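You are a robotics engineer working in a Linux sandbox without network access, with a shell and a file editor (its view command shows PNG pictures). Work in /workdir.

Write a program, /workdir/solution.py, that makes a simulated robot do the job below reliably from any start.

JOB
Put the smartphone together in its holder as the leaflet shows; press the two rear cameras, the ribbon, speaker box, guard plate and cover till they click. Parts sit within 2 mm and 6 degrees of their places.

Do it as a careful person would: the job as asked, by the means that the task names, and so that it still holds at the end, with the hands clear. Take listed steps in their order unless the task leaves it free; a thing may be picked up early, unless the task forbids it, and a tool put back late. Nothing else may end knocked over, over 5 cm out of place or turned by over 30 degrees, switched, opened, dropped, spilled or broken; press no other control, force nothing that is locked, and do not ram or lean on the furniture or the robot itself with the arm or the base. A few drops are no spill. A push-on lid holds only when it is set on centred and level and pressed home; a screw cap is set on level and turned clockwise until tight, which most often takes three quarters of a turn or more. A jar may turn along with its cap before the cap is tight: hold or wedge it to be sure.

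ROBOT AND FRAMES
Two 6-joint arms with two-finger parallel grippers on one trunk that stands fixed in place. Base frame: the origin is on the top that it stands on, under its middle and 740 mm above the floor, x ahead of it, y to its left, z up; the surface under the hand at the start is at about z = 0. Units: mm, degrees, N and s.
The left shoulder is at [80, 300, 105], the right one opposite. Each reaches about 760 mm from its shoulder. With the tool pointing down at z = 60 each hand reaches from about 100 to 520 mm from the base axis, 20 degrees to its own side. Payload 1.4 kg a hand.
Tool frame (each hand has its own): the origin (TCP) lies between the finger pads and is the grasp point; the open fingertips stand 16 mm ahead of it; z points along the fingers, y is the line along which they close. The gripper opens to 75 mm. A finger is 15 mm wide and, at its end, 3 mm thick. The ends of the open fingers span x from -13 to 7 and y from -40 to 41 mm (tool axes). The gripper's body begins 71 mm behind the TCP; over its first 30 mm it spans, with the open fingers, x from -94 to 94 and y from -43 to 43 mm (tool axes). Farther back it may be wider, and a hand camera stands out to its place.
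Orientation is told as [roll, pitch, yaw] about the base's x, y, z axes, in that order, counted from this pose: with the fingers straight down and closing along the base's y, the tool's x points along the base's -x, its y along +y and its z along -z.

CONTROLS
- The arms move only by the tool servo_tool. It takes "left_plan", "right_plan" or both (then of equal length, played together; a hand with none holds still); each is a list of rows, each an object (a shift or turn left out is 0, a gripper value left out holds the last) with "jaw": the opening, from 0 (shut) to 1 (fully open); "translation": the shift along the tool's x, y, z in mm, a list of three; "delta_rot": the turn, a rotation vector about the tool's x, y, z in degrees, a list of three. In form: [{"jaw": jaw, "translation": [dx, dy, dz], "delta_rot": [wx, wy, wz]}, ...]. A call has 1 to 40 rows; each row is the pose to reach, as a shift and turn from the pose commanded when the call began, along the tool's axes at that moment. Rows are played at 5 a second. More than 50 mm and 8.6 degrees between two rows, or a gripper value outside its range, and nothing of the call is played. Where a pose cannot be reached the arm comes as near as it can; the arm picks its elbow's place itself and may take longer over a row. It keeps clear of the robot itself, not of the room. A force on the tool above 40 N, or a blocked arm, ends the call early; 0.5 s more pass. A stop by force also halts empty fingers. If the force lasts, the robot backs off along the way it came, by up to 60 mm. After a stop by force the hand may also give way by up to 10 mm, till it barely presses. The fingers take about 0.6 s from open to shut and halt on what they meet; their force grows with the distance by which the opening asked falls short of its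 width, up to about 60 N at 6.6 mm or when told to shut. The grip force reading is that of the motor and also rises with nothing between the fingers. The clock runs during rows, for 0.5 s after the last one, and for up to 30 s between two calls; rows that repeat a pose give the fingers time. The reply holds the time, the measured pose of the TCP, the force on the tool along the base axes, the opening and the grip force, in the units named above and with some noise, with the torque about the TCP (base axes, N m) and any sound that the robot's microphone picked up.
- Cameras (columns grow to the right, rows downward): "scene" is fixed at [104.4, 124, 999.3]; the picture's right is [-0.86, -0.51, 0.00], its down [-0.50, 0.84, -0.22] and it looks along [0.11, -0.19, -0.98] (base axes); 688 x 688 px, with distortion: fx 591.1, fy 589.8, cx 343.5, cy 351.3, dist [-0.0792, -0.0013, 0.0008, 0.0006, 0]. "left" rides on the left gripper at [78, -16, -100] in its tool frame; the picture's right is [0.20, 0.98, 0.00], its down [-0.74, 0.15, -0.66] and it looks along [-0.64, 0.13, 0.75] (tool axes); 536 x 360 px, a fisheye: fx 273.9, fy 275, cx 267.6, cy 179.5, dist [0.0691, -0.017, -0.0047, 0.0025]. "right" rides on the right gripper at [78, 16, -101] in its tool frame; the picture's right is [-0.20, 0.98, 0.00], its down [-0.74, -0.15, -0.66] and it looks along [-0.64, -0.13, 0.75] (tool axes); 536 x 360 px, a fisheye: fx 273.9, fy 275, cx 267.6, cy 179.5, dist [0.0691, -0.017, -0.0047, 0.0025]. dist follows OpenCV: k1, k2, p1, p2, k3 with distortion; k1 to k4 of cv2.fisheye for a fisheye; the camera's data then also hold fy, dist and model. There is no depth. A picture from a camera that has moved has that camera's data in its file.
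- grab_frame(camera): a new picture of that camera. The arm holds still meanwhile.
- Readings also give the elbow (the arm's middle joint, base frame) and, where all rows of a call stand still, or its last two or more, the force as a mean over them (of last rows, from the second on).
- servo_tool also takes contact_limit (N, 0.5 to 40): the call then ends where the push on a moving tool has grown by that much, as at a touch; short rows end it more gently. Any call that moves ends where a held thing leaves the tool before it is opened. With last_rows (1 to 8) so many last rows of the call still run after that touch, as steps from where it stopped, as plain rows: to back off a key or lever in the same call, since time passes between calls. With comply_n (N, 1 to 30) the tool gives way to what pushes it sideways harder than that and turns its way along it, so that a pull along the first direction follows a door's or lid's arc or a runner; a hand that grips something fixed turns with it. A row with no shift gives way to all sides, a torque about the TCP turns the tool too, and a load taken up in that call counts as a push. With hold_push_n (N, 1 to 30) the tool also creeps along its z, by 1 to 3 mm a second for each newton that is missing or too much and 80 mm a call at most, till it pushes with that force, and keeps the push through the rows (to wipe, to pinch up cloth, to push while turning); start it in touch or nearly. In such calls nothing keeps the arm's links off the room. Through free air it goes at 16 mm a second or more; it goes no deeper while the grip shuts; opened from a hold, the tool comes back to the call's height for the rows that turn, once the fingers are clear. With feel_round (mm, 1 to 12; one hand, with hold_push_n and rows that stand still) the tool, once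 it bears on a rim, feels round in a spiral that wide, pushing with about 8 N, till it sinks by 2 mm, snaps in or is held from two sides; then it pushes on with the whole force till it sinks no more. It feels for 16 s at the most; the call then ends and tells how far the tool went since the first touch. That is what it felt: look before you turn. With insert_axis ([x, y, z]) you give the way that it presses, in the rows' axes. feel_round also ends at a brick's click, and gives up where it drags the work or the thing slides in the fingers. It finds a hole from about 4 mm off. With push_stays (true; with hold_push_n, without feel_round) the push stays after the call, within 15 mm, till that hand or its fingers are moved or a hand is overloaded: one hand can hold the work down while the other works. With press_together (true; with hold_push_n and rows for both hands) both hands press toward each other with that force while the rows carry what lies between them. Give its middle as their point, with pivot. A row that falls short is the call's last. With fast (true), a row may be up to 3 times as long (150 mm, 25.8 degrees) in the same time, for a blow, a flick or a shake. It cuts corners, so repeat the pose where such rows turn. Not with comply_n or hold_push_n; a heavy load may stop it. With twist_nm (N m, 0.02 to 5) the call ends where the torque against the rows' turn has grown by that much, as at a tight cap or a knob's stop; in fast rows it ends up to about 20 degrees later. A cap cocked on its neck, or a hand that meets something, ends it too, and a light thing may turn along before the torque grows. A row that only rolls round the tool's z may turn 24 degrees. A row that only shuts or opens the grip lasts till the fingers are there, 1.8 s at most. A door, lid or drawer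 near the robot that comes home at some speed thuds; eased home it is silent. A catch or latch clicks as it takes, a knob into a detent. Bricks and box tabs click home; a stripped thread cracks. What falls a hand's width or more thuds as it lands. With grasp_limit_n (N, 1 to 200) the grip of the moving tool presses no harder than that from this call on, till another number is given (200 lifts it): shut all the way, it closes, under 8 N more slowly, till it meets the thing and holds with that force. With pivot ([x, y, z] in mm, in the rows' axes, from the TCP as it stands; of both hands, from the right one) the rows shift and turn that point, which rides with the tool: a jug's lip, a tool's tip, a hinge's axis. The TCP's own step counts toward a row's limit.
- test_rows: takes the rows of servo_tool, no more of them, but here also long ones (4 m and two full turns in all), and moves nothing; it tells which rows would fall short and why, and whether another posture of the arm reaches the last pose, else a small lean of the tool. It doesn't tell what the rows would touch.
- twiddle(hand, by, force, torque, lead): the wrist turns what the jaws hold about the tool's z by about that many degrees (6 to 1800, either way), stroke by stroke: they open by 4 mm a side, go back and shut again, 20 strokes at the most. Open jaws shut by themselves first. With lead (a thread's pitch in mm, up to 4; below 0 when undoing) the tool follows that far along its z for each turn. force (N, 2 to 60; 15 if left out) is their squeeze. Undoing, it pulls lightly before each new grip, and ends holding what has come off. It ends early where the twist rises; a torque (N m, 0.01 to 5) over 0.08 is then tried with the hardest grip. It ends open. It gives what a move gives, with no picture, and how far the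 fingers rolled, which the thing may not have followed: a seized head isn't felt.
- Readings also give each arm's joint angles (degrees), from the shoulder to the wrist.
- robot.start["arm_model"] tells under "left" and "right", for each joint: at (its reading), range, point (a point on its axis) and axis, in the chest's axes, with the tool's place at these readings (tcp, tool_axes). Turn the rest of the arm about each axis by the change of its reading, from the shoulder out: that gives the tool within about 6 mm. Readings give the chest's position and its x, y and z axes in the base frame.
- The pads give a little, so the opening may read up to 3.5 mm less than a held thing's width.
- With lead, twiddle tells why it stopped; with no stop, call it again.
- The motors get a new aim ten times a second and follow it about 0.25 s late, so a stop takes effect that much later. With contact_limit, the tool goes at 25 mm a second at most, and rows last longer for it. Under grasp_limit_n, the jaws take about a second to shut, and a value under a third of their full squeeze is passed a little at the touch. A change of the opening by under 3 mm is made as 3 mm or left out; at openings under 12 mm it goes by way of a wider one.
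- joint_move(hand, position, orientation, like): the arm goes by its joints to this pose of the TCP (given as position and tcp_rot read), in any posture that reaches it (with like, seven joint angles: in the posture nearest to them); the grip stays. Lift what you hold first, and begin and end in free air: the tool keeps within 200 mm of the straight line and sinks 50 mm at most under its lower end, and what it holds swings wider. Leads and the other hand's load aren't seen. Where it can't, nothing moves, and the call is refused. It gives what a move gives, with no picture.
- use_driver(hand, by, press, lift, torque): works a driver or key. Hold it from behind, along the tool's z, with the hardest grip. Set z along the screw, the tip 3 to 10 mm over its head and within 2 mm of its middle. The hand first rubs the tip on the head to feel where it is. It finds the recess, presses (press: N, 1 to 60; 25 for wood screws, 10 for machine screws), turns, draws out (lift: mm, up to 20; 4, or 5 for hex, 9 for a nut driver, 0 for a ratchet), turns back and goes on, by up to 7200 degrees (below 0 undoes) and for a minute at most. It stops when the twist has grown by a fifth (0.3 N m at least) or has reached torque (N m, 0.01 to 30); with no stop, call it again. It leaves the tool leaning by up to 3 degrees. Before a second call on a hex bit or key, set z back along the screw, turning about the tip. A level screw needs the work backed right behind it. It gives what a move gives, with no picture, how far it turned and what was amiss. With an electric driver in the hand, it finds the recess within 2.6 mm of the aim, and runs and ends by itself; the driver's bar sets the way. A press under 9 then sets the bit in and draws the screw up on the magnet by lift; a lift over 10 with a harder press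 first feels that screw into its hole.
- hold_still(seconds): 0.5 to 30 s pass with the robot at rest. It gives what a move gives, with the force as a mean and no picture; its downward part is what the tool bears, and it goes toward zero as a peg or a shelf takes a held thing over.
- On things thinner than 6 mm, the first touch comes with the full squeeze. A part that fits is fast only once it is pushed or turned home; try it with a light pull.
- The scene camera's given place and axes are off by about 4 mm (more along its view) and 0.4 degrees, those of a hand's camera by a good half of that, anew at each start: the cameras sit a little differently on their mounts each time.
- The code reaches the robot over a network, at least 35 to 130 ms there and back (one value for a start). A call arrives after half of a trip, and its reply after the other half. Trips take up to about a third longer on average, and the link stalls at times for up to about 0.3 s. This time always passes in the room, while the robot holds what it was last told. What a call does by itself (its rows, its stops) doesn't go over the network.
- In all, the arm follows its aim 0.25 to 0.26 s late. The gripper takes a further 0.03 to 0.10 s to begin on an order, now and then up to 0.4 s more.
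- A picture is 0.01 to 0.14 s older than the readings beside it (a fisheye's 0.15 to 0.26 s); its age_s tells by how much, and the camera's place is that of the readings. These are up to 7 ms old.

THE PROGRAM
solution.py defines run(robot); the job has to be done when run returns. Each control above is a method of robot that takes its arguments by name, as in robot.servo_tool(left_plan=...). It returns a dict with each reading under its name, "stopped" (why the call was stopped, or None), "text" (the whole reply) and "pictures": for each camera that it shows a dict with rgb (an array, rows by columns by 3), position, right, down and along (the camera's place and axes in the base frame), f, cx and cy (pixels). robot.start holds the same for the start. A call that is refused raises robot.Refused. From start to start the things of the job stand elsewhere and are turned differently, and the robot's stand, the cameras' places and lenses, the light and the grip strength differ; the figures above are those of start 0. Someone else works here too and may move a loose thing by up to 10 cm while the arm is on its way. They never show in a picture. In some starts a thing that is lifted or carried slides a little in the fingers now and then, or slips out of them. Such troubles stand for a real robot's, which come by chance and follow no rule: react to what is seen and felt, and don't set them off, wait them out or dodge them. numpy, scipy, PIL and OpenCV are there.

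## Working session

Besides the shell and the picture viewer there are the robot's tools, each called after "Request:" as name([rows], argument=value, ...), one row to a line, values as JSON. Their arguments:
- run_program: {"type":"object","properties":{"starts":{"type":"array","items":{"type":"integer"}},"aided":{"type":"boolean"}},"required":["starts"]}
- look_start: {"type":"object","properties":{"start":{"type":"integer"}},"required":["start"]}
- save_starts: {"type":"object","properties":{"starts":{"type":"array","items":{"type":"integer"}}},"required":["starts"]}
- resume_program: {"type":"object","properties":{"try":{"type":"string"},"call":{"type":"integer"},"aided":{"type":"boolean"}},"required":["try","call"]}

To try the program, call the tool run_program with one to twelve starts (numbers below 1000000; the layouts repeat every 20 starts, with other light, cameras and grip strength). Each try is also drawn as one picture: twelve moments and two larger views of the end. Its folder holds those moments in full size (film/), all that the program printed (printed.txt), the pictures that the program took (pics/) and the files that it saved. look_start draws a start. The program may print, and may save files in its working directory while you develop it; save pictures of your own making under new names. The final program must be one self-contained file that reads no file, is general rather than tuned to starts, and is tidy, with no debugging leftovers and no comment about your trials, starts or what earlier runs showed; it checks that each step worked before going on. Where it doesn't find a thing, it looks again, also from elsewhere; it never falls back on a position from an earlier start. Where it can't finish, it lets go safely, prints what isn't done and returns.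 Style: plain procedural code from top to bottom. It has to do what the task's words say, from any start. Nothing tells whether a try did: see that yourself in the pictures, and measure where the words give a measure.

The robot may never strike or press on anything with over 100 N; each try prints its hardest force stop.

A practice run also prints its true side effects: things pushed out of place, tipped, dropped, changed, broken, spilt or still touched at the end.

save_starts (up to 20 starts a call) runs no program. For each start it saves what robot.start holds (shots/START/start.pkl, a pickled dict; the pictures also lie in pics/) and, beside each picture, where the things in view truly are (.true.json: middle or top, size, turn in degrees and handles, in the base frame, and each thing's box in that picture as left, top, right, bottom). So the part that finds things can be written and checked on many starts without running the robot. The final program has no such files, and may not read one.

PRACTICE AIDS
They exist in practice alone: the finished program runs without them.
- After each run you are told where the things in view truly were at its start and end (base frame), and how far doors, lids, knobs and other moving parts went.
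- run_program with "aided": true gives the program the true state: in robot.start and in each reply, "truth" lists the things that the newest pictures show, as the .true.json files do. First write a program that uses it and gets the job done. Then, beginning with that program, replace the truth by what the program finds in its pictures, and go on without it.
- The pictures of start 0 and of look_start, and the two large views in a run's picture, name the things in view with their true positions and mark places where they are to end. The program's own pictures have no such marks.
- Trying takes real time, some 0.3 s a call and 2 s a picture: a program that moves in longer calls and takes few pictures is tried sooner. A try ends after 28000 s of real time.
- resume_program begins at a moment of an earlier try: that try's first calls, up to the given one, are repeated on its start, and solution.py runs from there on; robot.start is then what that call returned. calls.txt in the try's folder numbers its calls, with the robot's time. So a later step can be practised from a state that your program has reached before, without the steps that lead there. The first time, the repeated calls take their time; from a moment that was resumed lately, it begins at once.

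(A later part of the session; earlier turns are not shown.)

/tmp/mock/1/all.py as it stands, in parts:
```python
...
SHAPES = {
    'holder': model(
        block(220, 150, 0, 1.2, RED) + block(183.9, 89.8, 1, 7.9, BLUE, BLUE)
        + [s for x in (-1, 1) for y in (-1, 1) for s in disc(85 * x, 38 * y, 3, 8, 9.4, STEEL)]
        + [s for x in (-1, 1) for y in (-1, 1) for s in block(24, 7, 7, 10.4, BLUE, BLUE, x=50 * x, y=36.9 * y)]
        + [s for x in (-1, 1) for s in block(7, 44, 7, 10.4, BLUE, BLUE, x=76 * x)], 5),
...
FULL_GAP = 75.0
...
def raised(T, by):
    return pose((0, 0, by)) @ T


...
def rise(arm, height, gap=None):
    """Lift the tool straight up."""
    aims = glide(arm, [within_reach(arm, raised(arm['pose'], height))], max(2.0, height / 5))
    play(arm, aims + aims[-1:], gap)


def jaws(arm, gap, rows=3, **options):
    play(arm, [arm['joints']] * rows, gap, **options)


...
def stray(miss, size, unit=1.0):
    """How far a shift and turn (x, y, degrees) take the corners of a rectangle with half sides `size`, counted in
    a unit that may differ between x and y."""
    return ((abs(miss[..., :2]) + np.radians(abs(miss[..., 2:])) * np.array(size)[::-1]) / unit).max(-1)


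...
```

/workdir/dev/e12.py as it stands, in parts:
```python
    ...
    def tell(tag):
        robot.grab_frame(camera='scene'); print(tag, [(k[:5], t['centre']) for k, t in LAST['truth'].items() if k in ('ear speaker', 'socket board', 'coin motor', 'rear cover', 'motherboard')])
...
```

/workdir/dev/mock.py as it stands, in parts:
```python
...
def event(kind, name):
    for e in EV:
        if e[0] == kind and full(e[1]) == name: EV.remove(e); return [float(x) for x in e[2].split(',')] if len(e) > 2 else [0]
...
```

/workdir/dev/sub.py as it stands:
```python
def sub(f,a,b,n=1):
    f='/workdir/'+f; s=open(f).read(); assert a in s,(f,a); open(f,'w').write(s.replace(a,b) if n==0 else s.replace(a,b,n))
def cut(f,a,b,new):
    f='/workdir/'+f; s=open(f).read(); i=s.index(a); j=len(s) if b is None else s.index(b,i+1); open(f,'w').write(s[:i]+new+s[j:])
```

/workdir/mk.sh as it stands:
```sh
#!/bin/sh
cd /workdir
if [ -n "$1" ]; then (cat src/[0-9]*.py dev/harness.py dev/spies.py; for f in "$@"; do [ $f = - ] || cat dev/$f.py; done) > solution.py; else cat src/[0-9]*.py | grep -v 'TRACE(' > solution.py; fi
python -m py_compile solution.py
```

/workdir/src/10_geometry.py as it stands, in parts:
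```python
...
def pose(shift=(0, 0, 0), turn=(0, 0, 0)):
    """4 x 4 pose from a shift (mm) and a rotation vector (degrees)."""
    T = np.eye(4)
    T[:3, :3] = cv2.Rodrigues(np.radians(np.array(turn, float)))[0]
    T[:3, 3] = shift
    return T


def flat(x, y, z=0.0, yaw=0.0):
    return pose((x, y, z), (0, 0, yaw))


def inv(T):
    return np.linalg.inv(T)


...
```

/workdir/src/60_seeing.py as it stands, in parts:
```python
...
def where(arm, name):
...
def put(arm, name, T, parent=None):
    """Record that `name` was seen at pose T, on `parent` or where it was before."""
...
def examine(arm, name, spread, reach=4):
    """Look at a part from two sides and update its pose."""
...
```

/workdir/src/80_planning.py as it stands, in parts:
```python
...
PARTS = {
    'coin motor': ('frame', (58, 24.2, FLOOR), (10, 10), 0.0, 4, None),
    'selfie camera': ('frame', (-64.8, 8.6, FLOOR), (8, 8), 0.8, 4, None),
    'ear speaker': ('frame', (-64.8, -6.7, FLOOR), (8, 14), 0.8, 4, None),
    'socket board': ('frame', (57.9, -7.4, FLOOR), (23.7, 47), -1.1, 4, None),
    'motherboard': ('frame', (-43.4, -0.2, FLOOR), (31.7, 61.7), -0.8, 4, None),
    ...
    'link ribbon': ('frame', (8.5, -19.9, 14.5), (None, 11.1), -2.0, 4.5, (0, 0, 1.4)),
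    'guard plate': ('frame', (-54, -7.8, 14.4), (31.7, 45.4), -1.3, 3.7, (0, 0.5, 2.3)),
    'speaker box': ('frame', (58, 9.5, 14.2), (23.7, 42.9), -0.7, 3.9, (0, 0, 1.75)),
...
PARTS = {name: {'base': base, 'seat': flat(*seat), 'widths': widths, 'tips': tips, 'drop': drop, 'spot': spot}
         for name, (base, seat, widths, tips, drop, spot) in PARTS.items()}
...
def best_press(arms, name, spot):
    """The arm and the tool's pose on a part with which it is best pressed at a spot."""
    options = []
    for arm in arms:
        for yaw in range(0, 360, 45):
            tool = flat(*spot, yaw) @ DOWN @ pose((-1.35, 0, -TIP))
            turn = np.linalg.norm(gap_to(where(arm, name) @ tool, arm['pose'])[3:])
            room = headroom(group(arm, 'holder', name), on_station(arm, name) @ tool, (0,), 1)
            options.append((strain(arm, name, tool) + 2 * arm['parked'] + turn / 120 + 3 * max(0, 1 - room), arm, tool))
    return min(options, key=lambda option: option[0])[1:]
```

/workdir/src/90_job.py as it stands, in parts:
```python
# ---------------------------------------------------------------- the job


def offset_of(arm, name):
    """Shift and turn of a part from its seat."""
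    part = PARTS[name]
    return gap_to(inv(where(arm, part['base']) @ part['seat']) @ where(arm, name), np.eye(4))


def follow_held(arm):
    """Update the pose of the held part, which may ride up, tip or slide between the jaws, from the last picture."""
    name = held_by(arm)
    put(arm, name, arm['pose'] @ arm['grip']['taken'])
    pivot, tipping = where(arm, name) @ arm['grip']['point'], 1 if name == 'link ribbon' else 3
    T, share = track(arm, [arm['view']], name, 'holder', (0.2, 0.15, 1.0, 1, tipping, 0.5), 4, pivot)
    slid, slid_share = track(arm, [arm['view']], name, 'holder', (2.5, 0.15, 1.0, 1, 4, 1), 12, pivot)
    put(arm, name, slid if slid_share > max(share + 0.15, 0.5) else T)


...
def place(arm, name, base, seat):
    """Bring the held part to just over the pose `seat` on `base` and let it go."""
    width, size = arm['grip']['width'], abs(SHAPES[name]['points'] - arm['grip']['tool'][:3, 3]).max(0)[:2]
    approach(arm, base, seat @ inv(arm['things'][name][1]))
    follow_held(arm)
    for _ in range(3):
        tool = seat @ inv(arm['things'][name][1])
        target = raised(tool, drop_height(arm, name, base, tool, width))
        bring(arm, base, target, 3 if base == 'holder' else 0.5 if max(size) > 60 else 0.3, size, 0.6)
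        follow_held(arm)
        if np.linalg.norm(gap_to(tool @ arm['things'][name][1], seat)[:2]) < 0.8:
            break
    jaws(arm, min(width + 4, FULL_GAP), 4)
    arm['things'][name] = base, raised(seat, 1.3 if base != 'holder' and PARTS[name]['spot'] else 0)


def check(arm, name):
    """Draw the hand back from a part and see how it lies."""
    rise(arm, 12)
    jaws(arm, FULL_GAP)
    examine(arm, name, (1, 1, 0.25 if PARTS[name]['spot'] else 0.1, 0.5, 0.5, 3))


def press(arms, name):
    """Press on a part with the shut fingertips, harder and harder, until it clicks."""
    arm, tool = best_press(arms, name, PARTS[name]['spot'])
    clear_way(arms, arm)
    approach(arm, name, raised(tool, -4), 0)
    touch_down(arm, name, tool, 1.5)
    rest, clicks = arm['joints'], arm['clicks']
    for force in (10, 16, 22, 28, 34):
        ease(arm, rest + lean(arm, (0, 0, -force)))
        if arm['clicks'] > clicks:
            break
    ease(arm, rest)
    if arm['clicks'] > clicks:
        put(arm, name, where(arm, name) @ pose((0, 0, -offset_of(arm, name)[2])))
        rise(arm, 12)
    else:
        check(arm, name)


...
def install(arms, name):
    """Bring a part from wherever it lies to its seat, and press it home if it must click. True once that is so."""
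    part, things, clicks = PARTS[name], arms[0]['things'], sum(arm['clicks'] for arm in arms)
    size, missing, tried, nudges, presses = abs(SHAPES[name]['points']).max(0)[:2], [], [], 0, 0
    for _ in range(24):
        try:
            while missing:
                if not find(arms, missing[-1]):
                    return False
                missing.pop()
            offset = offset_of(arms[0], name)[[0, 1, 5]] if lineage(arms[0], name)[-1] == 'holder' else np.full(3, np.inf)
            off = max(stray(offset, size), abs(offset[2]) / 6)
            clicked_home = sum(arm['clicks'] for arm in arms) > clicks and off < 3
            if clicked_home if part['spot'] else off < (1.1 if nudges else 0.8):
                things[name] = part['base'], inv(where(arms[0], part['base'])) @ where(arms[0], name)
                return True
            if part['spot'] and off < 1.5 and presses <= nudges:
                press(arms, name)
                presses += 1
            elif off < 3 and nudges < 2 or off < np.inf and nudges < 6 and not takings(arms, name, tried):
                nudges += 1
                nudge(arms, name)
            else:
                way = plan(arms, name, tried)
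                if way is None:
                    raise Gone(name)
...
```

```bash
cd /workdir && cp -r src dev/src_old7 && python - <<'E'
import sys; sys.path.insert(0,'dev')
from sub import *
f='src/90_job.py'
sub(f,'''def follow_held(arm):''','''def set_height(arm, name, height):
    """Record a part as standing so high over its seat."""
    put(arm, name, where(arm, name) @ pose((0, 0, height - offset_of(arm, name)[2])))


def stands_high(arm, name):
    """Whether a part that must click was seen not to be down. The small camera is too dark to tell."""
    return PARTS[name]['spot'] and name != 'small camera' and offset_of(arm, name)[2] > 0.42 * PROUD


def follow_held(arm):''')
sub(f,"raised(seat, 1.3 if base","raised(seat, PROUD if base")
sub(f,'''def check(arm, name):
    """Draw the hand back from a part and see how it lies."""
    rise(arm, 12)
    jaws(arm, FULL_GAP)
    examine(arm, name, (1, 1, 0.25 if PARTS[name]['spot'] else 0.1, 0.5, 0.5, 3))
''','''def check(arm, name, spread=None):
    """Draw the hand back from a part and see how it lies."""
    rise(arm, 12)
    jaws(arm, FULL_GAP)
    examine(arm, name, spread or (1, 1, 0.25 if PARTS[name]['spot'] else 0.1, 0.5, 0.5, 3))
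''')
sub(f,'''    """Press on a part with the shut fingertips, harder and harder, until it clicks."""''','''    """Press on a part with the shut fingertips, harder and harder, until it clicks, and see how it then lies."""''')
sub(f,'''        put(arm, name, where(arm, name) @ pose((0, 0, -offset_of(arm, name)[2])))
        rise(arm, 12)
''','''        set_height(arm, name, PROUD / 2)
        check(arm, name, (0.3, 0.3, 0.6, 0.5, 0.5, 1))
        print(f'The {name} has clicked and stands {offset_of(arm, name)[2]:.2f} mm over its seat.')
''')
sub(f,'''    part, things, clicks = PARTS[name], arms[0]['things'], sum(arm['clicks'] for arm in arms)
    size, missing, tried, nudges, presses = abs(SHAPES[name]['points']).max(0)[:2], [], [], 0, 0
''','''    part, things, size = PARTS[name], arms[0]['things'], abs(SHAPES[name]['points']).max(0)[:2]
    missing, tried, nudges, presses = [], [], 0, 0
    clicks_before = clicks_doubted = sum(arm['clicks'] for arm in arms)
''')
sub(f,'''            off = max(stray(offset, size), abs(offset[2]) / 6)
            clicked_home = sum(arm['clicks'] for arm in arms) > clicks and off < 3
            if clicked_home if part['spot'] else off < (1.1 if nudges else 0.8):
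                things[name] = part['base'], inv(where(arms[0], part['base'])) @ where(arms[0], name)
                return True
            if part['spot'] and off < 1.5 and presses <= nudges:
''','''            off, clicks = max(stray(offset, size), abs(offset[2]) / 6), sum(arm['clicks'] for arm in arms)
            if clicks > clicks_doubted and off < 3 and stands_high(arms[0], name):
                # It may have sprung out again; if it is home after all, another press brings no click.
                clicks_doubted = clicks
                press(arms, name)
            elif (clicks > clicks_before and off < 3) if part['spot'] else off < (1.1 if nudges else 0.8):
                put(arms[0], name, where(arms[0], name), part['base'])
                set_height(arms[0], name, 0)
                return True
            elif part['spot'] and off < 1.5 and presses <= nudges:
''')
sub(f,'''# ---------------------------------------------------------------- the job

''','''# ---------------------------------------------------------------- the job

PROUD = 1.3  # how high a part that must click stands over its seat before it does

''')
f='src/80_planning.py'
sub(f,'''        for yaw in range(0, 360, 45):
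            tool = flat(*spot, yaw)''','''        for yaw in range(0, 360, 45):
            if name == 'guard plate' and yaw % 180 == 0:
                continue  # the thin rim of its pocket would lie along the slit between the fingertips and could wedge there
            tool = flat(*spot, yaw)''')
sub(f,"3.7, (0, 0.5, 2.3))","3.7, (1, 0.5, 2.3))")
E
./mk.sh; grep -h "examined" -B8 runs/035*/trace.txt | awk '/==/{n=$3" "$4} /examined/{print n,$3,$4}' | head -0; for d in runs/035* runs/033*; do awk '/== /{n=$3" "$4} /examined/{if(n=="small camera")print $3,$4}' $d/trace.txt; done | tr '\n' ';'; sed -n 1,60p dev/mock.py
```

```text
0.60 0.46;0.51 0.38;0.44 0.39;0.58 0.39;0.42 0.33;0.71 0.36;0.65 0.49;0.63 0.42;0.65 0.51;0.55 0.50;0.47 0.40;0.54 0.36;0.44 0.43;0.62 0.42;0.49 0.37;0.47 0.38;0.63 0.46;0.57 0.49;0.44 0.34;0.56 0.29;0.65 0.46;0.52 0.46;0.59 0.41;0.37 0.33;"""Kinematic mock of the robot, to catch code errors: python dev/mock.py LAYOUT [event ...]
events: slip:PART  move:THING:dx,dy,dyaw  off:PART:dx,dy,dyaw  only:PART,PART  mute:PART"""
import sys, os, pickle
os.makedirs('/tmp/mock', exist_ok=True); N = int(sys.argv[1]); EV = [e.split(':') for e in sys.argv[2:]]
os.makedirs('/tmp/mock/%d' % N, exist_ok=True); os.chdir('/tmp/mock/%d' % N)
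import glob
exec(compile(''.join(open(f).read() for f in sorted(glob.glob('/workdir/src/[0-9]*.py')) + ['/workdir/dev/harness.py', '/workdir/dev/spies.py']), 'all.py', 'exec'))
open('all.py', 'w').write(''.join(open(f).read() for f in sorted(glob.glob('/workdir/src/[0-9]*.py')) + ['/workdir/dev/harness.py', '/workdir/dev/spies.py']))
def full(p): return [n for n in SHAPES if p in n][0]
def event(kind, name):
    for e in EV:
        if e[0] == kind and full(e[1]) == name: EV.remove(e); return [float(x) for x in e[2].split(',')] if len(e) > 2 else [0]
class Mock:
    class Refused(Exception): pass
    def __init__(s):
        s.start = pickle.load(open(f'/workdir/shots/{N}/start.pkl', 'rb')); Ls = pickle.load(open('/workdir/dev/layouts.pkl', 'rb'))
        s.things = first_things(); s.arms = {k: make_arm(s, k, s.things) for k in ('left', 'right')}; s.t = 0; s.snapped = set()
        sees = {st: Ls[N, st] for st in STATIONS}
        for a in s.arms.values(): a['sees'] = sees; a['gap'] = 75.0
        s.W = s.arms['left']; s.rng = np.random.default_rng(1); s.rays = None
    def world(s, n): return where(s.arms[lineage(s.W, n)[-1]] if lineage(s.W, n)[-1] in s.arms else s.W, n)
    def reply(s, text='', stopped=None):
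        r = {'text': text, 'stopped': stopped, 'time_s': s.t, 'pictures': {}}
        for k, a in s.arms.items():
            r.update({k + '_position': a['pose'][:3, 3].tolist(), k + '_tcp_rot': Rotation.from_matrix((a['pose'] @ DOWN)[:3, :3]).as_euler('xyz', degrees=True).tolist(),
                      k + '_finger_gap': a['gap'], k + '_finger_force': 12 * bool(held_by(a)), k + '_joint angles': np.insert(a['joints'], 2, 0).tolist()})
        return r
    def land(s, name, T):
        p = PARTS[name]; s.things.pop(name, None); seat = s.world(p['base']) @ p['seat']; d = inv(seat) @ T; e = event('off', name)
        if e: d = flat(e[0], e[1], 0, e[2]); s.things[name] = p['base'], p['seat'] @ d @ pose((0, 0, 0.6)); return
        if np.linalg.norm(d[:2, 3]) < 1: s.things[name] = p['base'], raised(p['seat'], 1.2 * bool(p['spot'])); return
        H = s.world('holder'); bodies = [(SHAPES[n], inv(H) @ s.world(n)) for n in SHAPES if n != name and lineage(s.W, n)[-1] not in s.arms]
        s.things[name] = 'holder', lying_pose(bodies, name, inv(H) @ T); print('   mock: landed', name, show(s.world(name)))
    def servo_tool(s, left_plan=None, right_plan=None, **o):
        side = 'left' if left_plan else 'right'; a = s.arms[side]; rows = left_plan or right_plan; T0 = forward(a, a['aim'])[0]; text = ''; prev = np.zeros(6)
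        assert 1 <= len(rows) <= 40
        for k, row in enumerate(rows):
            cur = np.r_[row['translation'], row['delta_rot']]; s.t += 0.2
            if np.linalg.norm(cur[:3] - prev[:3]) > 50 or np.linalg.norm(turn_of(inv(pose(turn=prev[3:])) @ pose(turn=cur[3:]))) > 8.6: print('REFUSED'); raise s.Refused('row too long')
            prev = cur; a['aim'] = inverse(a, T0 @ pose(cur[:3], cur[3:]), a['aim']); band = friction(a, a['joints'])
            q = np.clip(a['joints'], a['aim'] - band, a['aim'] + band); q = q + (q != a['joints']) * s.rng.normal(size=6) * 0.03
            tip = apply(forward(a, q)[0], (1.35, 0, TIP))
            if a['gap'] < 1:
                for n, p in PARTS.items():
                    if lineage(s.W, n)[-1] == 'holder' and np.linalg.norm(s.world(n)[:2, 3] - apply(a['pose'], (1.35, 0, TIP))[:2]) < 3.5 and n == LAST.get('tag'):
                        top = s.world(n)[2, 3] + (p['spot'] or (0, 0, 2.5))[2]; deep = top - tip[2]
                        if deep > 0: T = raised(forward(a, q)[0], deep); q = inverse(a, T, q) if deep < 1.5 else a['joints']
                        if deep > 8 and p['spot'] and n not in s.snapped and not event('mute', n) and np.linalg.norm(gap_to(s.things[n][1], p['seat'])[:2]) < 1: s.snapped.add(n); s.things[n] = p['base'], p['seat']; text += '\nheard: snap'
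                        if 0 < deep < 8 and abs(a['aim'] - q)[0] > 0.4: s.things[n] = p['base'], raised(p['seat'], 1.2 * bool(p['spot'] and n not in s.snapped))
            a['joints'] = q; a['pose'] = forward(a, q)[0]; h = held_by(a)
            if h and k == 6 and np.linalg.norm(cur[:3]) > 40 and event('slip', h): s.land(h, s.world(h)); a['aim'] = q; a['gap'] = max(0, a['gap'] - 1.7); return s.reply('', 'the held thing left the tool')
            if 'jaw' in row:
                g = row['jaw'] * 75
                if h and g > a['gap'] + 1.5: s.land(h, s.world(h)); h = None
                if not h and g < a['gap']:
                    for n, p in PARTS.items():
                        d = inv(a['pose']) @ s.world(n); w = p['widths'][int(abs(d[1, 1]) > 0.7)]
                        if w and g < w < a['gap'] and abs(d[1, 3]) < 3 and abs(d[0, 3]) < (55 if n in ('rear cover', 'link ribbon') else 22 if n in HOLDS else 9) and (0 if n in ('rear cover', 'link ribbon') else 8) < d[2, 3] < (45 if n in ('rear cover', 'link ribbon') else 19) and n not in s.snapped and n == LAST.get('tag'):
                            d[1, 3] = 0; s.things[n] = side, d; a['gap'] = w - 1.1; h = n
                if not h: a['gap'] = max(0, g - 0.3) if g < 74 else 75.0
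```

```bash
cd /workdir && python - <<'E'
import sys; sys.path.insert(0,'dev')
from sub import *
f='src/90_job.py'
sub(f,'''def stands_high(arm, name):
    """Whether a part that must click was seen not to be down. The small camera is too dark to tell."""
    return PARTS[name]['spot'] and name != 'small camera' and offset_of(arm, name)[2] > 0.42 * PROUD


''','')
sub(f,'''    if arm['clicks'] > clicks:
        set_height(arm, name, PROUD / 2)
        check(arm, name, (0.3, 0.3, 0.6, 0.5, 0.5, 1))
        print(f'The {name} has clicked and stands {offset_of(arm, name)[2]:.2f} mm over its seat.')
    else:
        check(arm, name)
''','''    if arm['clicks'] == clicks:
        check(arm, name)
    elif name == 'small camera':  # too dark for its height to be seen
        set_height(arm, name, 0)
        rise(arm, 12)
    else:
        set_height(arm, name, PROUD / 2)
        check(arm, name, (0.3, 0.3, 0.6, 0.5, 0.5, 1))
        print(f'The {name} has clicked and stands {offset_of(arm, name)[2]:.2f} mm over its seat.')
''')
sub(f,'''            if clicks > clicks_doubted and off < 3 and stands_high(arms[0], name):
                # It may have sprung out again; if it is home after all, another press brings no click.
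''','''            if part['spot'] and clicks > clicks_doubted and off < 3 and offset_of(arms[0], name)[2] > 0.55:
                # It has clicked but stands high. If it is home after all, another press brings no click.
''')
sub('dev/mock.py',"s.snapped.add(n); s.things[n] = p['base'], p['seat']; text += '\\nheard: snap'","text += '\\nheard: snap'; (s.popping.add(n) if event('pop', n) else n in s.popping or (s.snapped.add(n), s.things.update({n: (p['base'], p['seat'])})))\n                        if deep < 0: s.popping.discard(n)")
sub('dev/mock.py',"s.snapped = set()","s.snapped = set(); s.popping = set()")
E
./mk.sh; (python dev/mock.py 18 only:guard,cover pop:guard > /tmp/m1.txt 2>&1 & python dev/mock.py 3 only:small\ cam,large\ cam,ribbon > /tmp/m2.txt 2>&1; wait); tail -12 /tmp/m1.txt /tmp/m2.txt; grep -v ">>\|sight" /tmp/mock/18/trace.txt | tail -32 | cut -c1-150
```

```text
[30]   onrest 1.00 0.80 [ 0.    0.   -0.05]
[32]   brought [-0.17 -0.07 -0.11 -0.06  0.05 -0.09] calls 2
[33]   grasp gap 30.599999999999998 12 
[38]   held 0.99 [-0.01 -0.04  0.07 -0.1   0.63  0.16] gap 30.599999999999998 
[40]   brought [-0.03  0.11 -0.05 -0.02  0.03  0.05] calls 2
[40]   held 0.99 [-0.01 -0.03  0.04  0.01  0.3  -0.01] gap 30.599999999999998 
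[46]   examined 0.98 0.87 [-0.01 -0.01  1.27  0.12  0.11 -0.01] 
[46]   press
[52]   touched [-0.04  0.4  -0.02  0.02  0.02 -0.  ] calls 2
[59]   examined 0.99 0.87 [-0.03 -0.05  1.02  0.25 -0.16  0.05] 
[59]   press
[65]   touched [-0.1  -0.06 -0.16  0.03  0.01 -0.01] calls 2
[72]   examined 0.97 0.86 [-0.05 -0.06  0.3   0.05 -0.07  0.17] 
[72] == rear cover
[72]   plan left (180, 0, 0) holder 
[80]   brought [ 0.23 -0.2   0.06  0.08 -0.15  0.1 ] calls 2
[81]   grasp gap 67.80000000000001 12 
[86]   held 1.00 [ 0.01  0.   -0.02 -0.19  0.05  0.08] gap 67.80000000000001 
[88]   brought [ 0.5  -0.21  0.2  -0.03 -0.09  0.05] calls 2
[88]   held 1.00 [ 0.01 -0.   -0.02 -0.18  0.04  0.08] gap 67.80000000000001 
[94]   examined 1.00 0.26 [-70.17 124.85 -11.04  -0.02  -0.1    0.01] 
[94]   plan left (0, 0, 0) frame 
[100]   onrest 1.00 0.21 [-70.06 124.84  -0.14]
[104]   brought [-0.38 -0.05 -0.41  0.08  0.07 -0.11] calls 4
[105]   grasp gap 67.80000000000001 12 
[110]   held 0.99 [-0.02 -0.    0.06  0.12  0.06 -0.1 ] gap 67.80000000000001 
[112]   brought [ 0.33  0.35 -0.12 -0.02 -0.07  0.1 ] calls 2
[112]   held 1.00 [-0.03 -0.    0.02  0.17  0.05 -0.12] gap 67.80000000000001 
[118]   examined 1.00 0.83 [ 0.01  0.06  1.22  0.32 -0.03  0.02] 
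[118]   press
[124]   touched [ 0.34 -0.41 -0.07 -0.13 -0.07 -0.01] calls 2
[131]   examined 0.99 0.81 [0.01 0.19 0.22 0.33 0.03 0.02] tail: option used in invalid context -- 1
```

```bash
cd /workdir && tail -n 5 /tmp/m1.txt; tail -n 5 /tmp/m2.txt; ./mk.sh; free -m
```

```text
The guard plate has clicked and stands 0.30 mm over its seat.
   mock: landed rear cover [420.04 120.07   0.     0.     0.   -90.03]
The rear cover has clicked and stands 0.22 mm over its seat.
The phone is put together.
real s 68 cpu 71 calls 133 sim 159.99999999999946
The large camera has clicked and stands 0.11 mm over its seat.
The link ribbon has clicked and stands 0.13 mm over its seat.
The phone is put together.
real s 61 cpu 64 calls 127 sim 151.39999999999995
               total        used        free      shared  buff/cache   available
Mem:            3984         396        3354          13         485        3587
Swap:              0           0           0
```

Request:
run_program(starts=[818,802,809,813,815,816])

```text
start 818: the program ran to its end; ended at 922 s after 589 calls; force stops 0; side effects: none; picture: runs/042_start818/film.png
truly, at the start (base frame, mm): ear speaker middle [230.0, 349.0, 13.0], turned -79.0 degrees; selfie camera middle [241.0, 295.0, 13.0], turned -79.0 degrees; coin motor middle [324.0, -226.0, 13.0], turned -82.0 degrees; motherboard middle [317.0, 353.0, 12.0], turned -79.0 degrees; socket board middle [226.0, -145.0, 13.0], turned -82.0 degrees; pouch battery middle [312.0, -143.0, 13.0], turned -82.0 degrees; finger reader middle [251.0, 241.0, 12.0], turned -79.0 degrees; large camera middle [169.0, 322.0, 15.0], turned -79.0 degrees; small camera middle [183.0, 248.0, 14.0], turned -79.0 degrees; link ribbon middle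 [163.0, -196.0, 10.0], turned -82.0 degrees; speaker box middle [238.0, -224.0, 12.0], turned -82.0 degrees; guard plate middle [329.0, 273.0, 12.0], turned -79.0 degrees; rear cover middle [146.0, 89.0, 4.0], turned 130.0 degrees; small parts rest middle [255.0, 298.0, 6.0], turned -79.0 degrees; large parts rest middle [247.0, -184.0, 6.0], turned -82.0 degrees; green slim plug middle [395.0, 506.0, 4.0], turned -90.0 degrees
truly, at the end (base frame, mm): finger reader middle [292.0, 110.0, 17.0], turned -90.0 degrees; guard plate middle [285.0, 114.0, 16.0], turned -90.0 degrees; rear cover middle [293.0, 60.0, 16.0], turned -90.0 degrees; green dock lead middle [290.0, 525.0, 2.0]; small parts rest middle [255.0, 298.0, 6.0], turned -79.0 degrees; yellow dock lead middle [290.0, 614.0, 2.0]; green slim plug middle [395.0, 506.0, 4.0], turned -90.0 degrees; green wide plug middle [394.0, 546.0, 4.0], turned -90.0 degrees; yellow round plug middle [397.0, 594.0, 5.0], turned -90.0 degrees; black dock lead middle [290.0, 701.0, 2.0]; yellow wide plug middle [394.0, 634.0, 4.0], turned -90.0 degrees; large parts rest middle [247.0, -184.0, 6.0], turned -82.0 degrees; black slim plug middle [395.0, 682.0, 4.0], turned -90.0 degrees; black wide plug middle [394.0, 722.0, 4.0], turned -90.0 degrees
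The large camera has clicked and stands 0.20 mm over its seat.
The link ribbon has clicked and stands 0.07 mm over its seat.
The guard plate has clicked and stands 0.01 mm over its seat.
The speaker box has clicked and stands 0.23 mm over its seat.
The rear cover has clicked and stands 0.03 mm over its seat.
The phone is put together.

start 802: the program ran to its end; ended at 805 s after 502 calls; force stops 0; side effects: none; picture: runs/042_start802/film.png
truly, at the start (base frame, mm): ear speaker middle [277.0, 363.0, 13.0], turned -107.0 degrees; selfie camera middle [261.0, 310.0, 13.0], turned -107.0 degrees; coin motor middle [343.0, -239.0, 13.0], turned -85.0 degrees; motherboard middle [355.0, 326.0, 12.0], turned -107.0 degrees; socket board middle [250.0, -153.0, 13.0], turned -85.0 degrees; pouch battery middle [336.0, -155.0, 13.0], turned -85.0 degrees; finger reader middle [245.0, 258.0, 12.0], turned -107.0 degrees; large camera middle [210.0, 368.0, 15.0], turned -107.0 degrees; small camera middle [189.0, 296.0, 14.0], turned -107.0 degrees; link ribbon middle [184.0, -201.0, 10.0], turned -85.0 degrees; speaker box middle [257.0, -233.0, 12.0], turned -85.0 degrees; guard plate middle [329.0, 250.0, 12.0], turned -107.0 degrees; rear cover middle [394.0, 46.0, 6.0], turned -79.0 degrees; small parts rest middle [275.0, 306.0, 6.0], turned -107.0 degrees; large parts rest middle [269.0, -193.0, 6.0], turned -85.0 degrees; green slim plug middle [395.0, 506.0, 4.0], turned -90.0 degrees
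truly, at the end (base frame, mm): finger reader middle [293.0, 111.0, 17.0], turned -91.0 degrees; guard plate middle [285.0, 114.0, 16.0], turned -90.0 degrees; rear cover middle [293.0, 60.0, 16.0], turned -90.0 degrees; green dock lead middle [290.0, 525.0, 2.0]; small parts rest middle [275.0, 306.0, 6.0], turned -107.0 degrees; green slim plug middle [395.0, 506.0, 4.0], turned -90.0 degrees; green wide plug middle [394.0, 546.0, 4.0], turned -90.0 degrees; large parts rest middle [269.0, -193.0, 6.0], turned -85.0 degrees
The large camera has clicked and stands 0.22 mm over its seat.
The link ribbon has clicked and stands 0.13 mm over its seat.
The guard plate has clicked and stands 0.16 mm over its seat.
The speaker box has clicked and stands 0.23 mm over its seat.
The rear cover has clicked and stands 0.05 mm over its seat.
The phone is put together.

start 809: the program ran to its end; ended at 826 s after 499 calls; force stops 0; side effects: none; picture: runs/042_start809/film.png
truly, at the start (base frame, mm): ear speaker middle [276.0, 248.0, 13.0], turned -75.0 degrees; selfie camera middle [290.0, 194.0, 13.0], turned -75.0 degrees; coin motor middle [389.0, -344.0, 13.0], turned -87.0 degrees; motherboard middle [363.0, 257.0, 12.0], turned -75.0 degrees; socket board middle [298.0, -255.0, 13.0], turned -87.0 degrees; pouch battery middle [384.0, -260.0, 13.0], turned -87.0 degrees; finger reader middle [304.0, 141.0, 12.0], turned -75.0 degrees; large camera middle [217.0, 217.0, 15.0], turned -75.0 degrees; small camera middle [236.0, 144.0, 14.0], turned -75.0 degrees; link ribbon middle [231.0, -301.0, 10.0], turned -87.0 degrees; speaker box middle [303.0, -335.0, 12.0], turned -87.0 degrees; guard plate middle [380.0, 179.0, 12.0],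 turned -75.0 degrees; rear cover middle [441.0, -83.0, 4.0], turned -85.0 degrees; large parts rest middle [316.0, -296.0, 6.0], turned -87.0 degrees; green slim plug middle [395.0, 406.0, 4.0], turned -90.0 degrees; small parts rest middle [305.0, 198.0, 6.0], turned -75.0 degrees
truly, at the end (base frame, mm): motherboard middle [292.0, 4.0, 13.0], turned -90.0 degrees; socket board middle [286.0, -98.0, 13.0], turned -90.0 degrees; pouch battery middle [293.0, -49.0, 13.0], turned -90.0 degrees; finger reader middle [293.0, 10.0, 17.0], turned -89.0 degrees; large camera middle [316.0, 22.0, 15.0], turned -90.0 degrees; small camera middle [316.0, 8.0, 15.0], turned -89.0 degrees; link ribbon middle [273.0, -48.0, 15.0], turned -89.0 degrees; speaker box middle [302.0, -98.0, 16.0], turned -89.0 degrees; guard plate middle [285.0, 14.0, 16.0], turned -90.0 degrees; rear cover middle [293.0, -40.0, 16.0], turned -90.0 degrees; green dock lead middle [290.0, 425.0, 2.0]; yellow dock lead middle [290.0, 514.0, 2.0]; black dock lead middle [290.0, 601.0, 2.0]; large parts rest middle [316.0, -296.0, 6.0], turned -87.0 degrees; green wide plug middle [394.0, 446.0, 4.0], turned -90.0 degrees; yellow round plug middle [397.0, 494.0, 5.0], turned -90.0 degrees
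The large camera has clicked and stands -0.07 mm over its seat.
The link ribbon has clicked and stands -0.07 mm over its seat.
The guard plate has clicked and stands 0.08 mm over its seat.
The speaker box has clicked and stands 0.32 mm over its seat.
The rear cover has clicked and stands -0.03 mm over its seat.
The phone is put together.

start 813: the program ran to its end; ended at 818 s after 519 calls; force stops 0; side effects: none; picture: runs/042_start813/film.png
truly, at the start (base frame, mm): ear speaker middle [206.0, 16.0, 13.0], turned -66.0 degrees; coin motor middle [199.0, -614.0, 13.0], turned -121.0 degrees; motherboard middle [290.0, 39.0, 12.0], turned -66.0 degrees; socket board middle [176.0, -489.0, 13.0], turned -121.0 degrees; pouch battery middle [243.0, -542.0, 13.0], turned -121.0 degrees; finger reader middle [250.0, -84.0, 12.0], turned -66.0 degrees; large camera middle [152.0, -23.0, 15.0], turned -66.0 degrees; small camera middle [183.0, -92.0, 14.0], turned -66.0 degrees; link ribbon middle [94.0, -488.0, 10.0], turned -121.0 degrees; speaker box middle [134.0, -557.0, 12.0], turned -121.0 degrees; guard plate middle [319.0, -35.0, 12.0], turned -66.0 degrees; rear cover middle [378.0, -268.0, 4.0], turned -93.0 degrees; yellow wide plug middle [344.0, 284.0, 4.0], turned -90.0 degrees; black slim plug middle [345.0, 332.0, 4.0], turned -90.0 degrees; yellow round plug middle [347.0, 244.0, 5.0], turned -90.0 degrees; smartphone leaflet middle [540.0, -319.0, 133.0], turned -88.0 degrees
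truly, at the end (base frame, mm): finger reader middle [243.0, -240.0, 17.0], turned -91.0 degrees; rear cover middle [243.0, -290.0, 16.0], turned -90.0 degrees; large parts rest middle [167.0, -533.0, 6.0], turned -121.0 degrees; black dock lead middle [240.0, 351.0, 2.0]; black wide plug middle [344.0, 372.0, 4.0], turned -90.0 degrees; yellow dock lead middle [240.0, 264.0, 2.0]; black slim plug middle [345.0, 332.0, 4.0], turned -90.0 degrees; yellow wide plug middle [344.0, 284.0, 4.0], turned -90.0 degrees; yellow round plug middle [347.0, 244.0, 5.0], turned -90.0 degrees; green dock lead middle [240.0, 175.0, 2.0]; green wide plug middle [344.0, 196.0, 4.0], turned -90.0 degrees; green slim plug middle [345.0, 156.0, 4.0], turned -90.0 degrees; smartphone leaflet middle [540.0, -319.0, 133.0], turned -88.0 degrees
Looking for the socket board again.
The large camera has clicked and stands -0.09 mm over its seat.
Looking for the pouch battery again.
The link ribbon has clicked and stands 0.15 mm over its seat.
The guard plate has clicked and stands 0.10 mm over its seat.
The speaker box has clicked and stands 0.50 mm over its seat.
The rear cover has clicked and stands 0.14 mm over its seat.
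The phone is put together.

start 815: the program ran to its end; ended at 815 s after 477 calls; force stops 0; side effects: none; picture: runs/042_start815/film.png
truly, at the start (base frame, mm): ear speaker middle [352.0, 273.0, 13.0], turned -83.0 degrees; selfie camera middle [358.0, 218.0, 13.0], turned -83.0 degrees; coin motor middle [383.0, -378.0, 13.0], turned -112.0 degrees; motherboard middle [439.0, 270.0, 12.0], turned -83.0 degrees; socket board middle [339.0, -259.0, 13.0], turned -112.0 degrees; pouch battery middle [414.0, -301.0, 13.0], turned -112.0 degrees; finger reader middle [364.0, 164.0, 12.0], turned -83.0 degrees; large camera middle [289.0, 251.0, 15.0], turned -83.0 degrees; small camera middle [298.0, 176.0, 14.0], turned -83.0 degrees; link ribbon middle [258.0, -272.0, 10.0], turned -112.0 degrees; speaker box middle [309.0, -334.0, 12.0], turned -112.0 degrees; guard plate middle [445.0, 190.0, 12.0], turned -83.0 degrees; rear cover middle [419.0, 52.0, 6.0], turned 177.0 degrees; large parts rest middle [337.0, -304.0, 6.0], turned -112.0 degrees; small parts rest middle [373.0, 220.0, 6.0], turned -83.0 degrees; green slim plug middle [395.0, 406.0, 4.0], turned -90.0 degrees
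truly, at the end (base frame, mm): motherboard middle [292.0, 3.0, 13.0], turned -90.0 degrees; socket board middle [285.0, -98.0, 13.0], turned -90.0 degrees; pouch battery middle [293.0, -50.0, 13.0], turned -90.0 degrees; finger reader middle [293.0, 10.0, 17.0], turned -90.0 degrees; large camera middle [316.0, 22.0, 15.0], turned -90.0 degrees; small camera middle [316.0, 7.0, 15.0], turned -90.0 degrees; link ribbon middle [273.0, -49.0, 15.0], turned -90.0 degrees; speaker box middle [302.0, -98.0, 16.0], turned -90.0 degrees; guard plate middle [285.0, 14.0, 16.0], turned -90.0 degrees; rear cover middle [293.0, -40.0, 16.0], turned -90.0 degrees; yellow dock lead middle [290.0, 514.0, 2.0]; green dock lead middle [290.0, 425.0, 2.0]; black dock lead middle [290.0, 601.0, 2.0]; green wide plug middle [394.0, 446.0, 4.0], turned -90.0 degrees; yellow round plug middle [397.0, 494.0, 5.0], turned -90.0 degrees; yellow wide plug middle [394.0, 534.0, 4.0], turned -90.0 degrees
The large camera has clicked and stands 0.13 mm over its seat.
The link ribbon has clicked and stands -0.01 mm over its seat.
The guard plate has clicked and stands 0.26 mm over its seat.
The speaker box has clicked and stands 0.32 mm over its seat.
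The rear cover has clicked and stands 0.62 mm over its seat.
The phone is put together.

start 816: the program ran to its end; ended at 827 s after 524 calls; force stops 0; side effects: none; picture: runs/042_start816/film.png
truly, at the start (base frame, mm): ear speaker middle [305.0, 272.0, 13.0], turned -66.0 degrees; selfie camera middle [328.0, 222.0, 13.0], turned -66.0 degrees; coin motor middle [430.0, -317.0, 13.0], turned -86.0 degrees; motherboard middle [389.0, 296.0, 12.0], turned -66.0 degrees; socket board middle [338.0, -230.0, 13.0], turned -86.0 degrees; pouch battery middle [424.0, -233.0, 13.0], turned -86.0 degrees; finger reader middle [350.0, 172.0, 12.0], turned -66.0 degrees; large camera middle [252.0, 231.0, 15.0], turned -66.0 degrees; small camera middle [283.0, 163.0, 14.0], turned -66.0 degrees; link ribbon middle [272.0, -277.0, 10.0], turned -86.0 degrees; speaker box middle [344.0, -309.0, 12.0], turned -86.0 degrees; guard plate middle [419.0, 221.0, 12.0], turned -66.0 degrees; rear cover middle [446.0, -69.0, 4.0], turned -78.0 degrees; large parts rest middle [357.0, -270.0, 6.0], turned -86.0 degrees; small parts rest middle [341.0, 228.0, 6.0], turned -66.0 degrees; green slim plug middle [395.0, 406.0, 4.0], turned -90.0 degrees
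truly, at the end (base frame, mm): motherboard middle [293.0, 3.0, 13.0], turned -90.0 degrees; socket board middle [285.0, -98.0, 13.0], turned -90.0 degrees; pouch battery middle [293.0, -50.0, 13.0], turned -90.0 degrees; finger reader middle [293.0, 10.0, 17.0], turned -89.0 degrees; large camera middle [316.0, 22.0, 15.0], turned -91.0 degrees; small camera middle [316.0, 7.0, 15.0], turned -91.0 degrees; link ribbon middle [273.0, -49.0, 15.0], turned -90.0 degrees; speaker box middle [302.0, -98.0, 16.0], turned -90.0 degrees; guard plate middle [285.0, 14.0, 16.0], turned -90.0 degrees; rear cover middle [293.0, -40.0, 16.0], turned -90.0 degrees; yellow dock lead middle [290.0, 514.0, 2.0]; black dock lead middle [290.0, 601.0, 2.0]; yellow round plug middle [397.0, 494.0, 5.0], turned -90.0 degrees; yellow wide plug middle [394.0, 534.0, 4.0], turned -90.0 degrees; black slim plug middle [395.0, 582.0, 4.0], turned -90.0 degrees; black wide plug middle [394.0, 622.0, 4.0], turned -90.0 degrees
The large camera has clicked and stands 0.01 mm over its seat.
The link ribbon has clicked and stands -0.04 mm over its seat.
The guard plate has clicked and stands 0.26 mm over its seat.
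The speaker box has clicked and stands 0.30 mm over its seat.
The rear cover has clicked and stands 0.14 mm over its seat.
The phone is put together.
```

View /workdir/runs/042_start813/film.png

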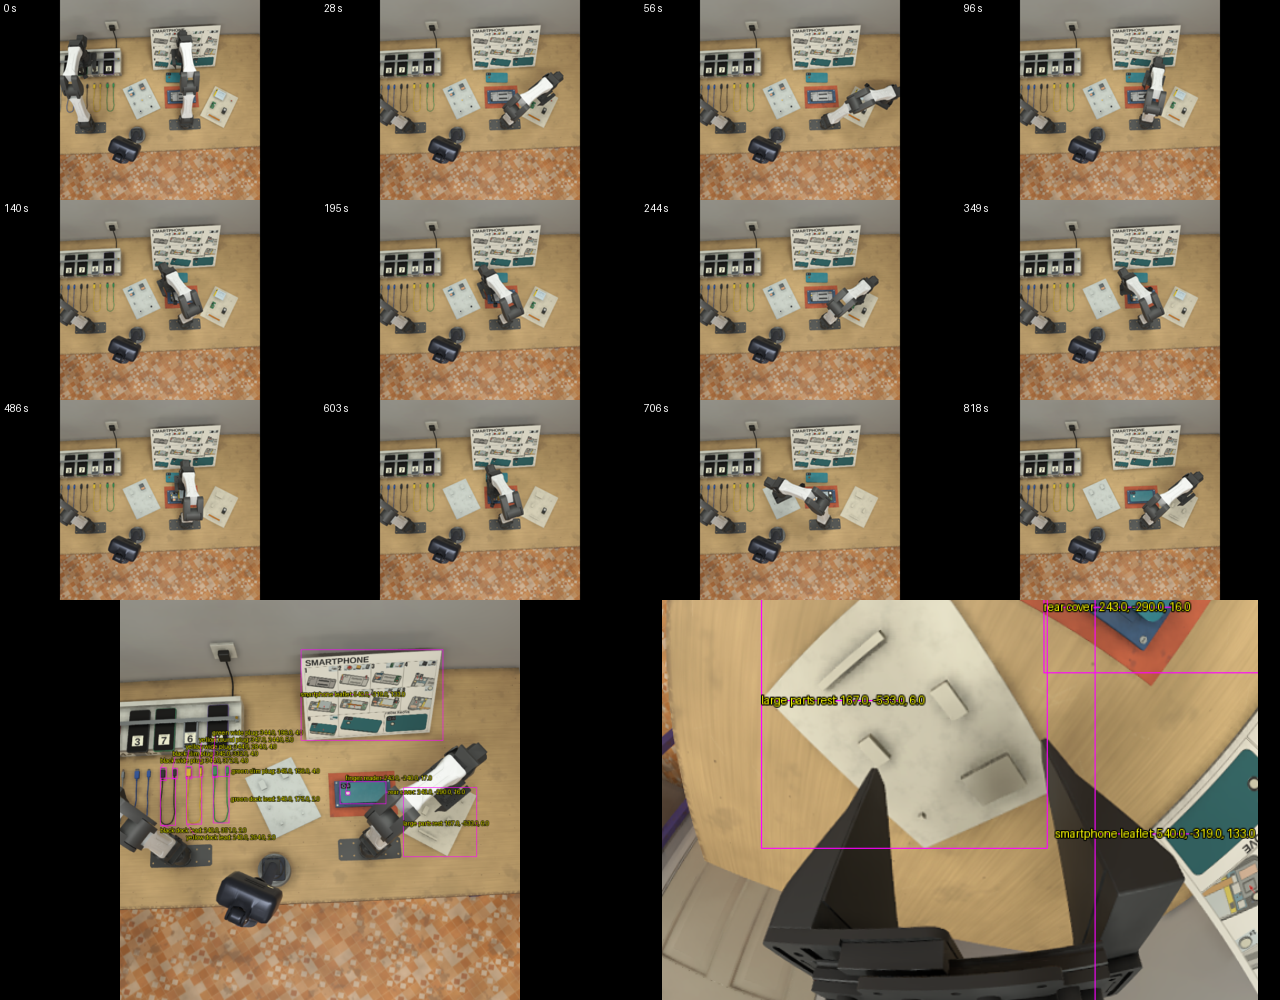

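```bash
cd /workdir && cp solution.py dev/final_042.py; cat dev/t6.py dev/t5.py | head -70; cat dev/yaw.py | head -30; for d in runs/036*; do echo $d $(awk '/== /{n=$3} n=="coin" && /TRUE/{print $2":"$NF}' $d/trace.txt 2>/dev/null| tr '\n' ' '); done
```

```text
# every part is let fall once on its way
DROPPED = set(); _travel = travel; _install6 = install
def travel(arm, goal, gap=None):
    name = held_by(arm)
    if name and name not in DROPPED and name != 'rear cover':
        DROPPED.add(name); rng = LAST.setdefault('rng', np.random.default_rng(int(abs(arm['pose'][0, 3]) * 100)))
        aims = glide(arm, route(arm, goal) + [within_reach(arm, goal)]); k = int(rng.integers(3, max(4, len(aims) - 1)))
        play(arm, aims[:k - 2]); play(arm, aims[k - 2:k + 2], min(75, arm['grip']['width'] + 3)); say('  DROPPED at', arm['pose'][:3, 3], k, len(aims))
        raise Gone(name)
    return _travel(arm, goal, gap)
def install(arms, name):
    if not _install6(arms, name):
        say('   truth', LAST['truth'].get(name)); arms[0]['things'].pop(name, None)
        for arm in arms: back_off(arm); arm['sees'][name] = flat(900, 900)
        if name == 'guard plate': return False
    return name != 'finger reader'
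def experiment(robot):
    things = first_things(); arms = [make_arm(robot, side, things) for side in ('left', 'right')]
    for arm in arms: park(arm); find_fingers(arm, look(arm)['lens'])
    for s in ('small rest', 'large rest'): find(arms, s)
    rng = np.random.default_rng(int(abs(robot.start['left_position'][2]) * 1000))
    for name in ('coin motor', 'finger reader'):
        LAST['tag'] = name; rest, seat = ON_REST[name][0], flat(*ON_REST[name][1])
        cost, arm, grip = [o for o in takings(arms, name, []) if o[2]['key'][3] == 0][0]; clear_way(arms, arm); sign = 1
        for variant in list(rng.permutation(list('BCD'))) + list(rng.permutation(list('BCD'))) + list(rng.permutation(list('ABCD'))) + ['A']:
            try:
                tool = grip['tool']; width = grip['width']; sign = -sign
                view = approach(arm, name, tool, width + 8)
                if LAST['truth'][name]['tilt'] > 3 or LAST['truth'][name]['foot_top_z'][0] < 9: say('LOSTPART'); break
                aim = inv(things[name][1]) @ seat @ tool @ pose((0, 0.25 * sign, 0))
                bring(arm, name, aim, np.array((0.3, 1.0) if grip['key'][1] % 180 else (1.0, 0.3)), (5, 5), 0.5); m = miss_of(arm, name, tool)
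                hold = arm['joints']; mid = ''
                def peek():
                    look(arm); return ' [%.1f %.0f %s]' % (arm['gap'], LAST['rep'][arm['side'] + '_finger_force'], LAST['truth'][name]['tilt'])
                if variant == 'B': play(arm, [hold] * 8, width + 0.6, grasp_limit_n=15); mid = peek()
                if variant == 'C': play(arm, [hold] * 12, 0, grasp_limit_n=4); mid = peek()
                if variant == 'D': play(arm, [hold] * 8, width - 0.3, grasp_limit_n=15); mid = peek(); play(arm, [hold] * 4, width + 3)
                play(arm, [hold] * 8, width - 2.5, grasp_limit_n=15)
                f0 = LAST['rep'][arm['side'] + '_finger_force']; observe(arm, name, 2); t0 = LAST['truth'][name]['tilt']; z0 = LAST['truth'][name]['foot_top_z']; g0 = arm['gap']
                error = gap_to(inv(arm['pose']) @ where(arm, name) @ tool, np.eye(4)); put(arm, name, arm['pose'] @ pose(error[:3] * (1, 0, 1)) @ inv(tool)); things[name] = rest, flat(*things[name][1][:2, 3], seat[2, 3], yaw_of(things[name][1]))
                say('GRIP', name.split()[0], variant, 'miss %.1f %.2f %.1f' % tuple((arm['pose'][:3, :3].T @ m[:3])), 'gap', g0, 'F', f0, 'tilt', t0, mid)
                jaws(arm, width + 5, 4); rise(arm, 8, width + 8)
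            except (Gone, Mishap) as e:
                say('trouble', repr(e)); break
        things[name] = rest, seat; jaws(arm, 30); back_off(arm)
import sys,re,glob,pickle,numpy as np
for r in sys.argv[2:]:
  for d in sorted(glob.glob('/workdir/runs/%s*'%r)):
    blocks=re.split(r'(?m)^(?=\[\d+\] ==)',open(d+'/trace.txt').read())
    V={l['n']:l for l in pickle.load(open(d+'/log.pkl','rb')) if l['kind']=='view'}
    for b in blocks:
        if sys.argv[1] not in b.split('\n')[0]: continue
        n0=int(b[1:b.index(']')]); l=V[min(k for k in V if k>n0+3)]; t=l['truth']; name=l['tag']
        if not t or 'smartphone frame' not in t: continue
        y0=t[name]['yaw']-t['smartphone frame']['yaw']
        out=[]
        for line in b.split('\n'):
            m=re.search(r'(grasp|held|examined).*TRUE tilt (\d+) z .*? yaw (\S+)',line)
            if m: out.append('%s t%s y%+.0f'%(m[1][0],m[2],float(m[3])-(y0 if m[1]=='grasp' else 0)))
            m=re.search(r'brought \[(.*?)\] calls (\d+)',line)
            if m: v=m[1].split(); out.append('(%s %s %s|%s)'%(v[0],v[1],v[2],v[5]))
        print(d[-3:],re.search(r'plan (\w).*?\((\d+)',b).groups(),' '.join(out))
runs/036_start600 grasp:0.0 held:0.0 held:0.0 examined:0.0
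runs/036_start601 grasp:2.0 held:-1.0 held:0.0 examined:0.0
runs/036_start603 grasp:-10.0 held:0.0 held:0.0 examined:0.0
runs/036_start604 grasp:17.0 held:-1.0 held:0.0 examined:1.0
runs/036_start605 grasp:-19.0 held:0.0 held:0.0 examined:7.0
runs/036_start607 grasp:-17.0 held:1.0 held:1.0 examined:1.0
runs/036_start608 grasp:3.0 held:0.0 held:-1.0 examined:-1.0
runs/036_start610 grasp:-30.0 held:1.0 held:1.0 examined:1.0
runs/036_start612 grasp:16.0 held:-3.0 held:-2.0 examined:7.0
runs/036_start614 grasp:-8.0 held:1.0 held:1.0 examined:1.0
runs/036_start617 grasp:23.0 held:-2.0 held:-1.0 examined:-1.0
runs/036_start618 grasp:8.0 held:0.0 held:0.0 examined:1.0
```

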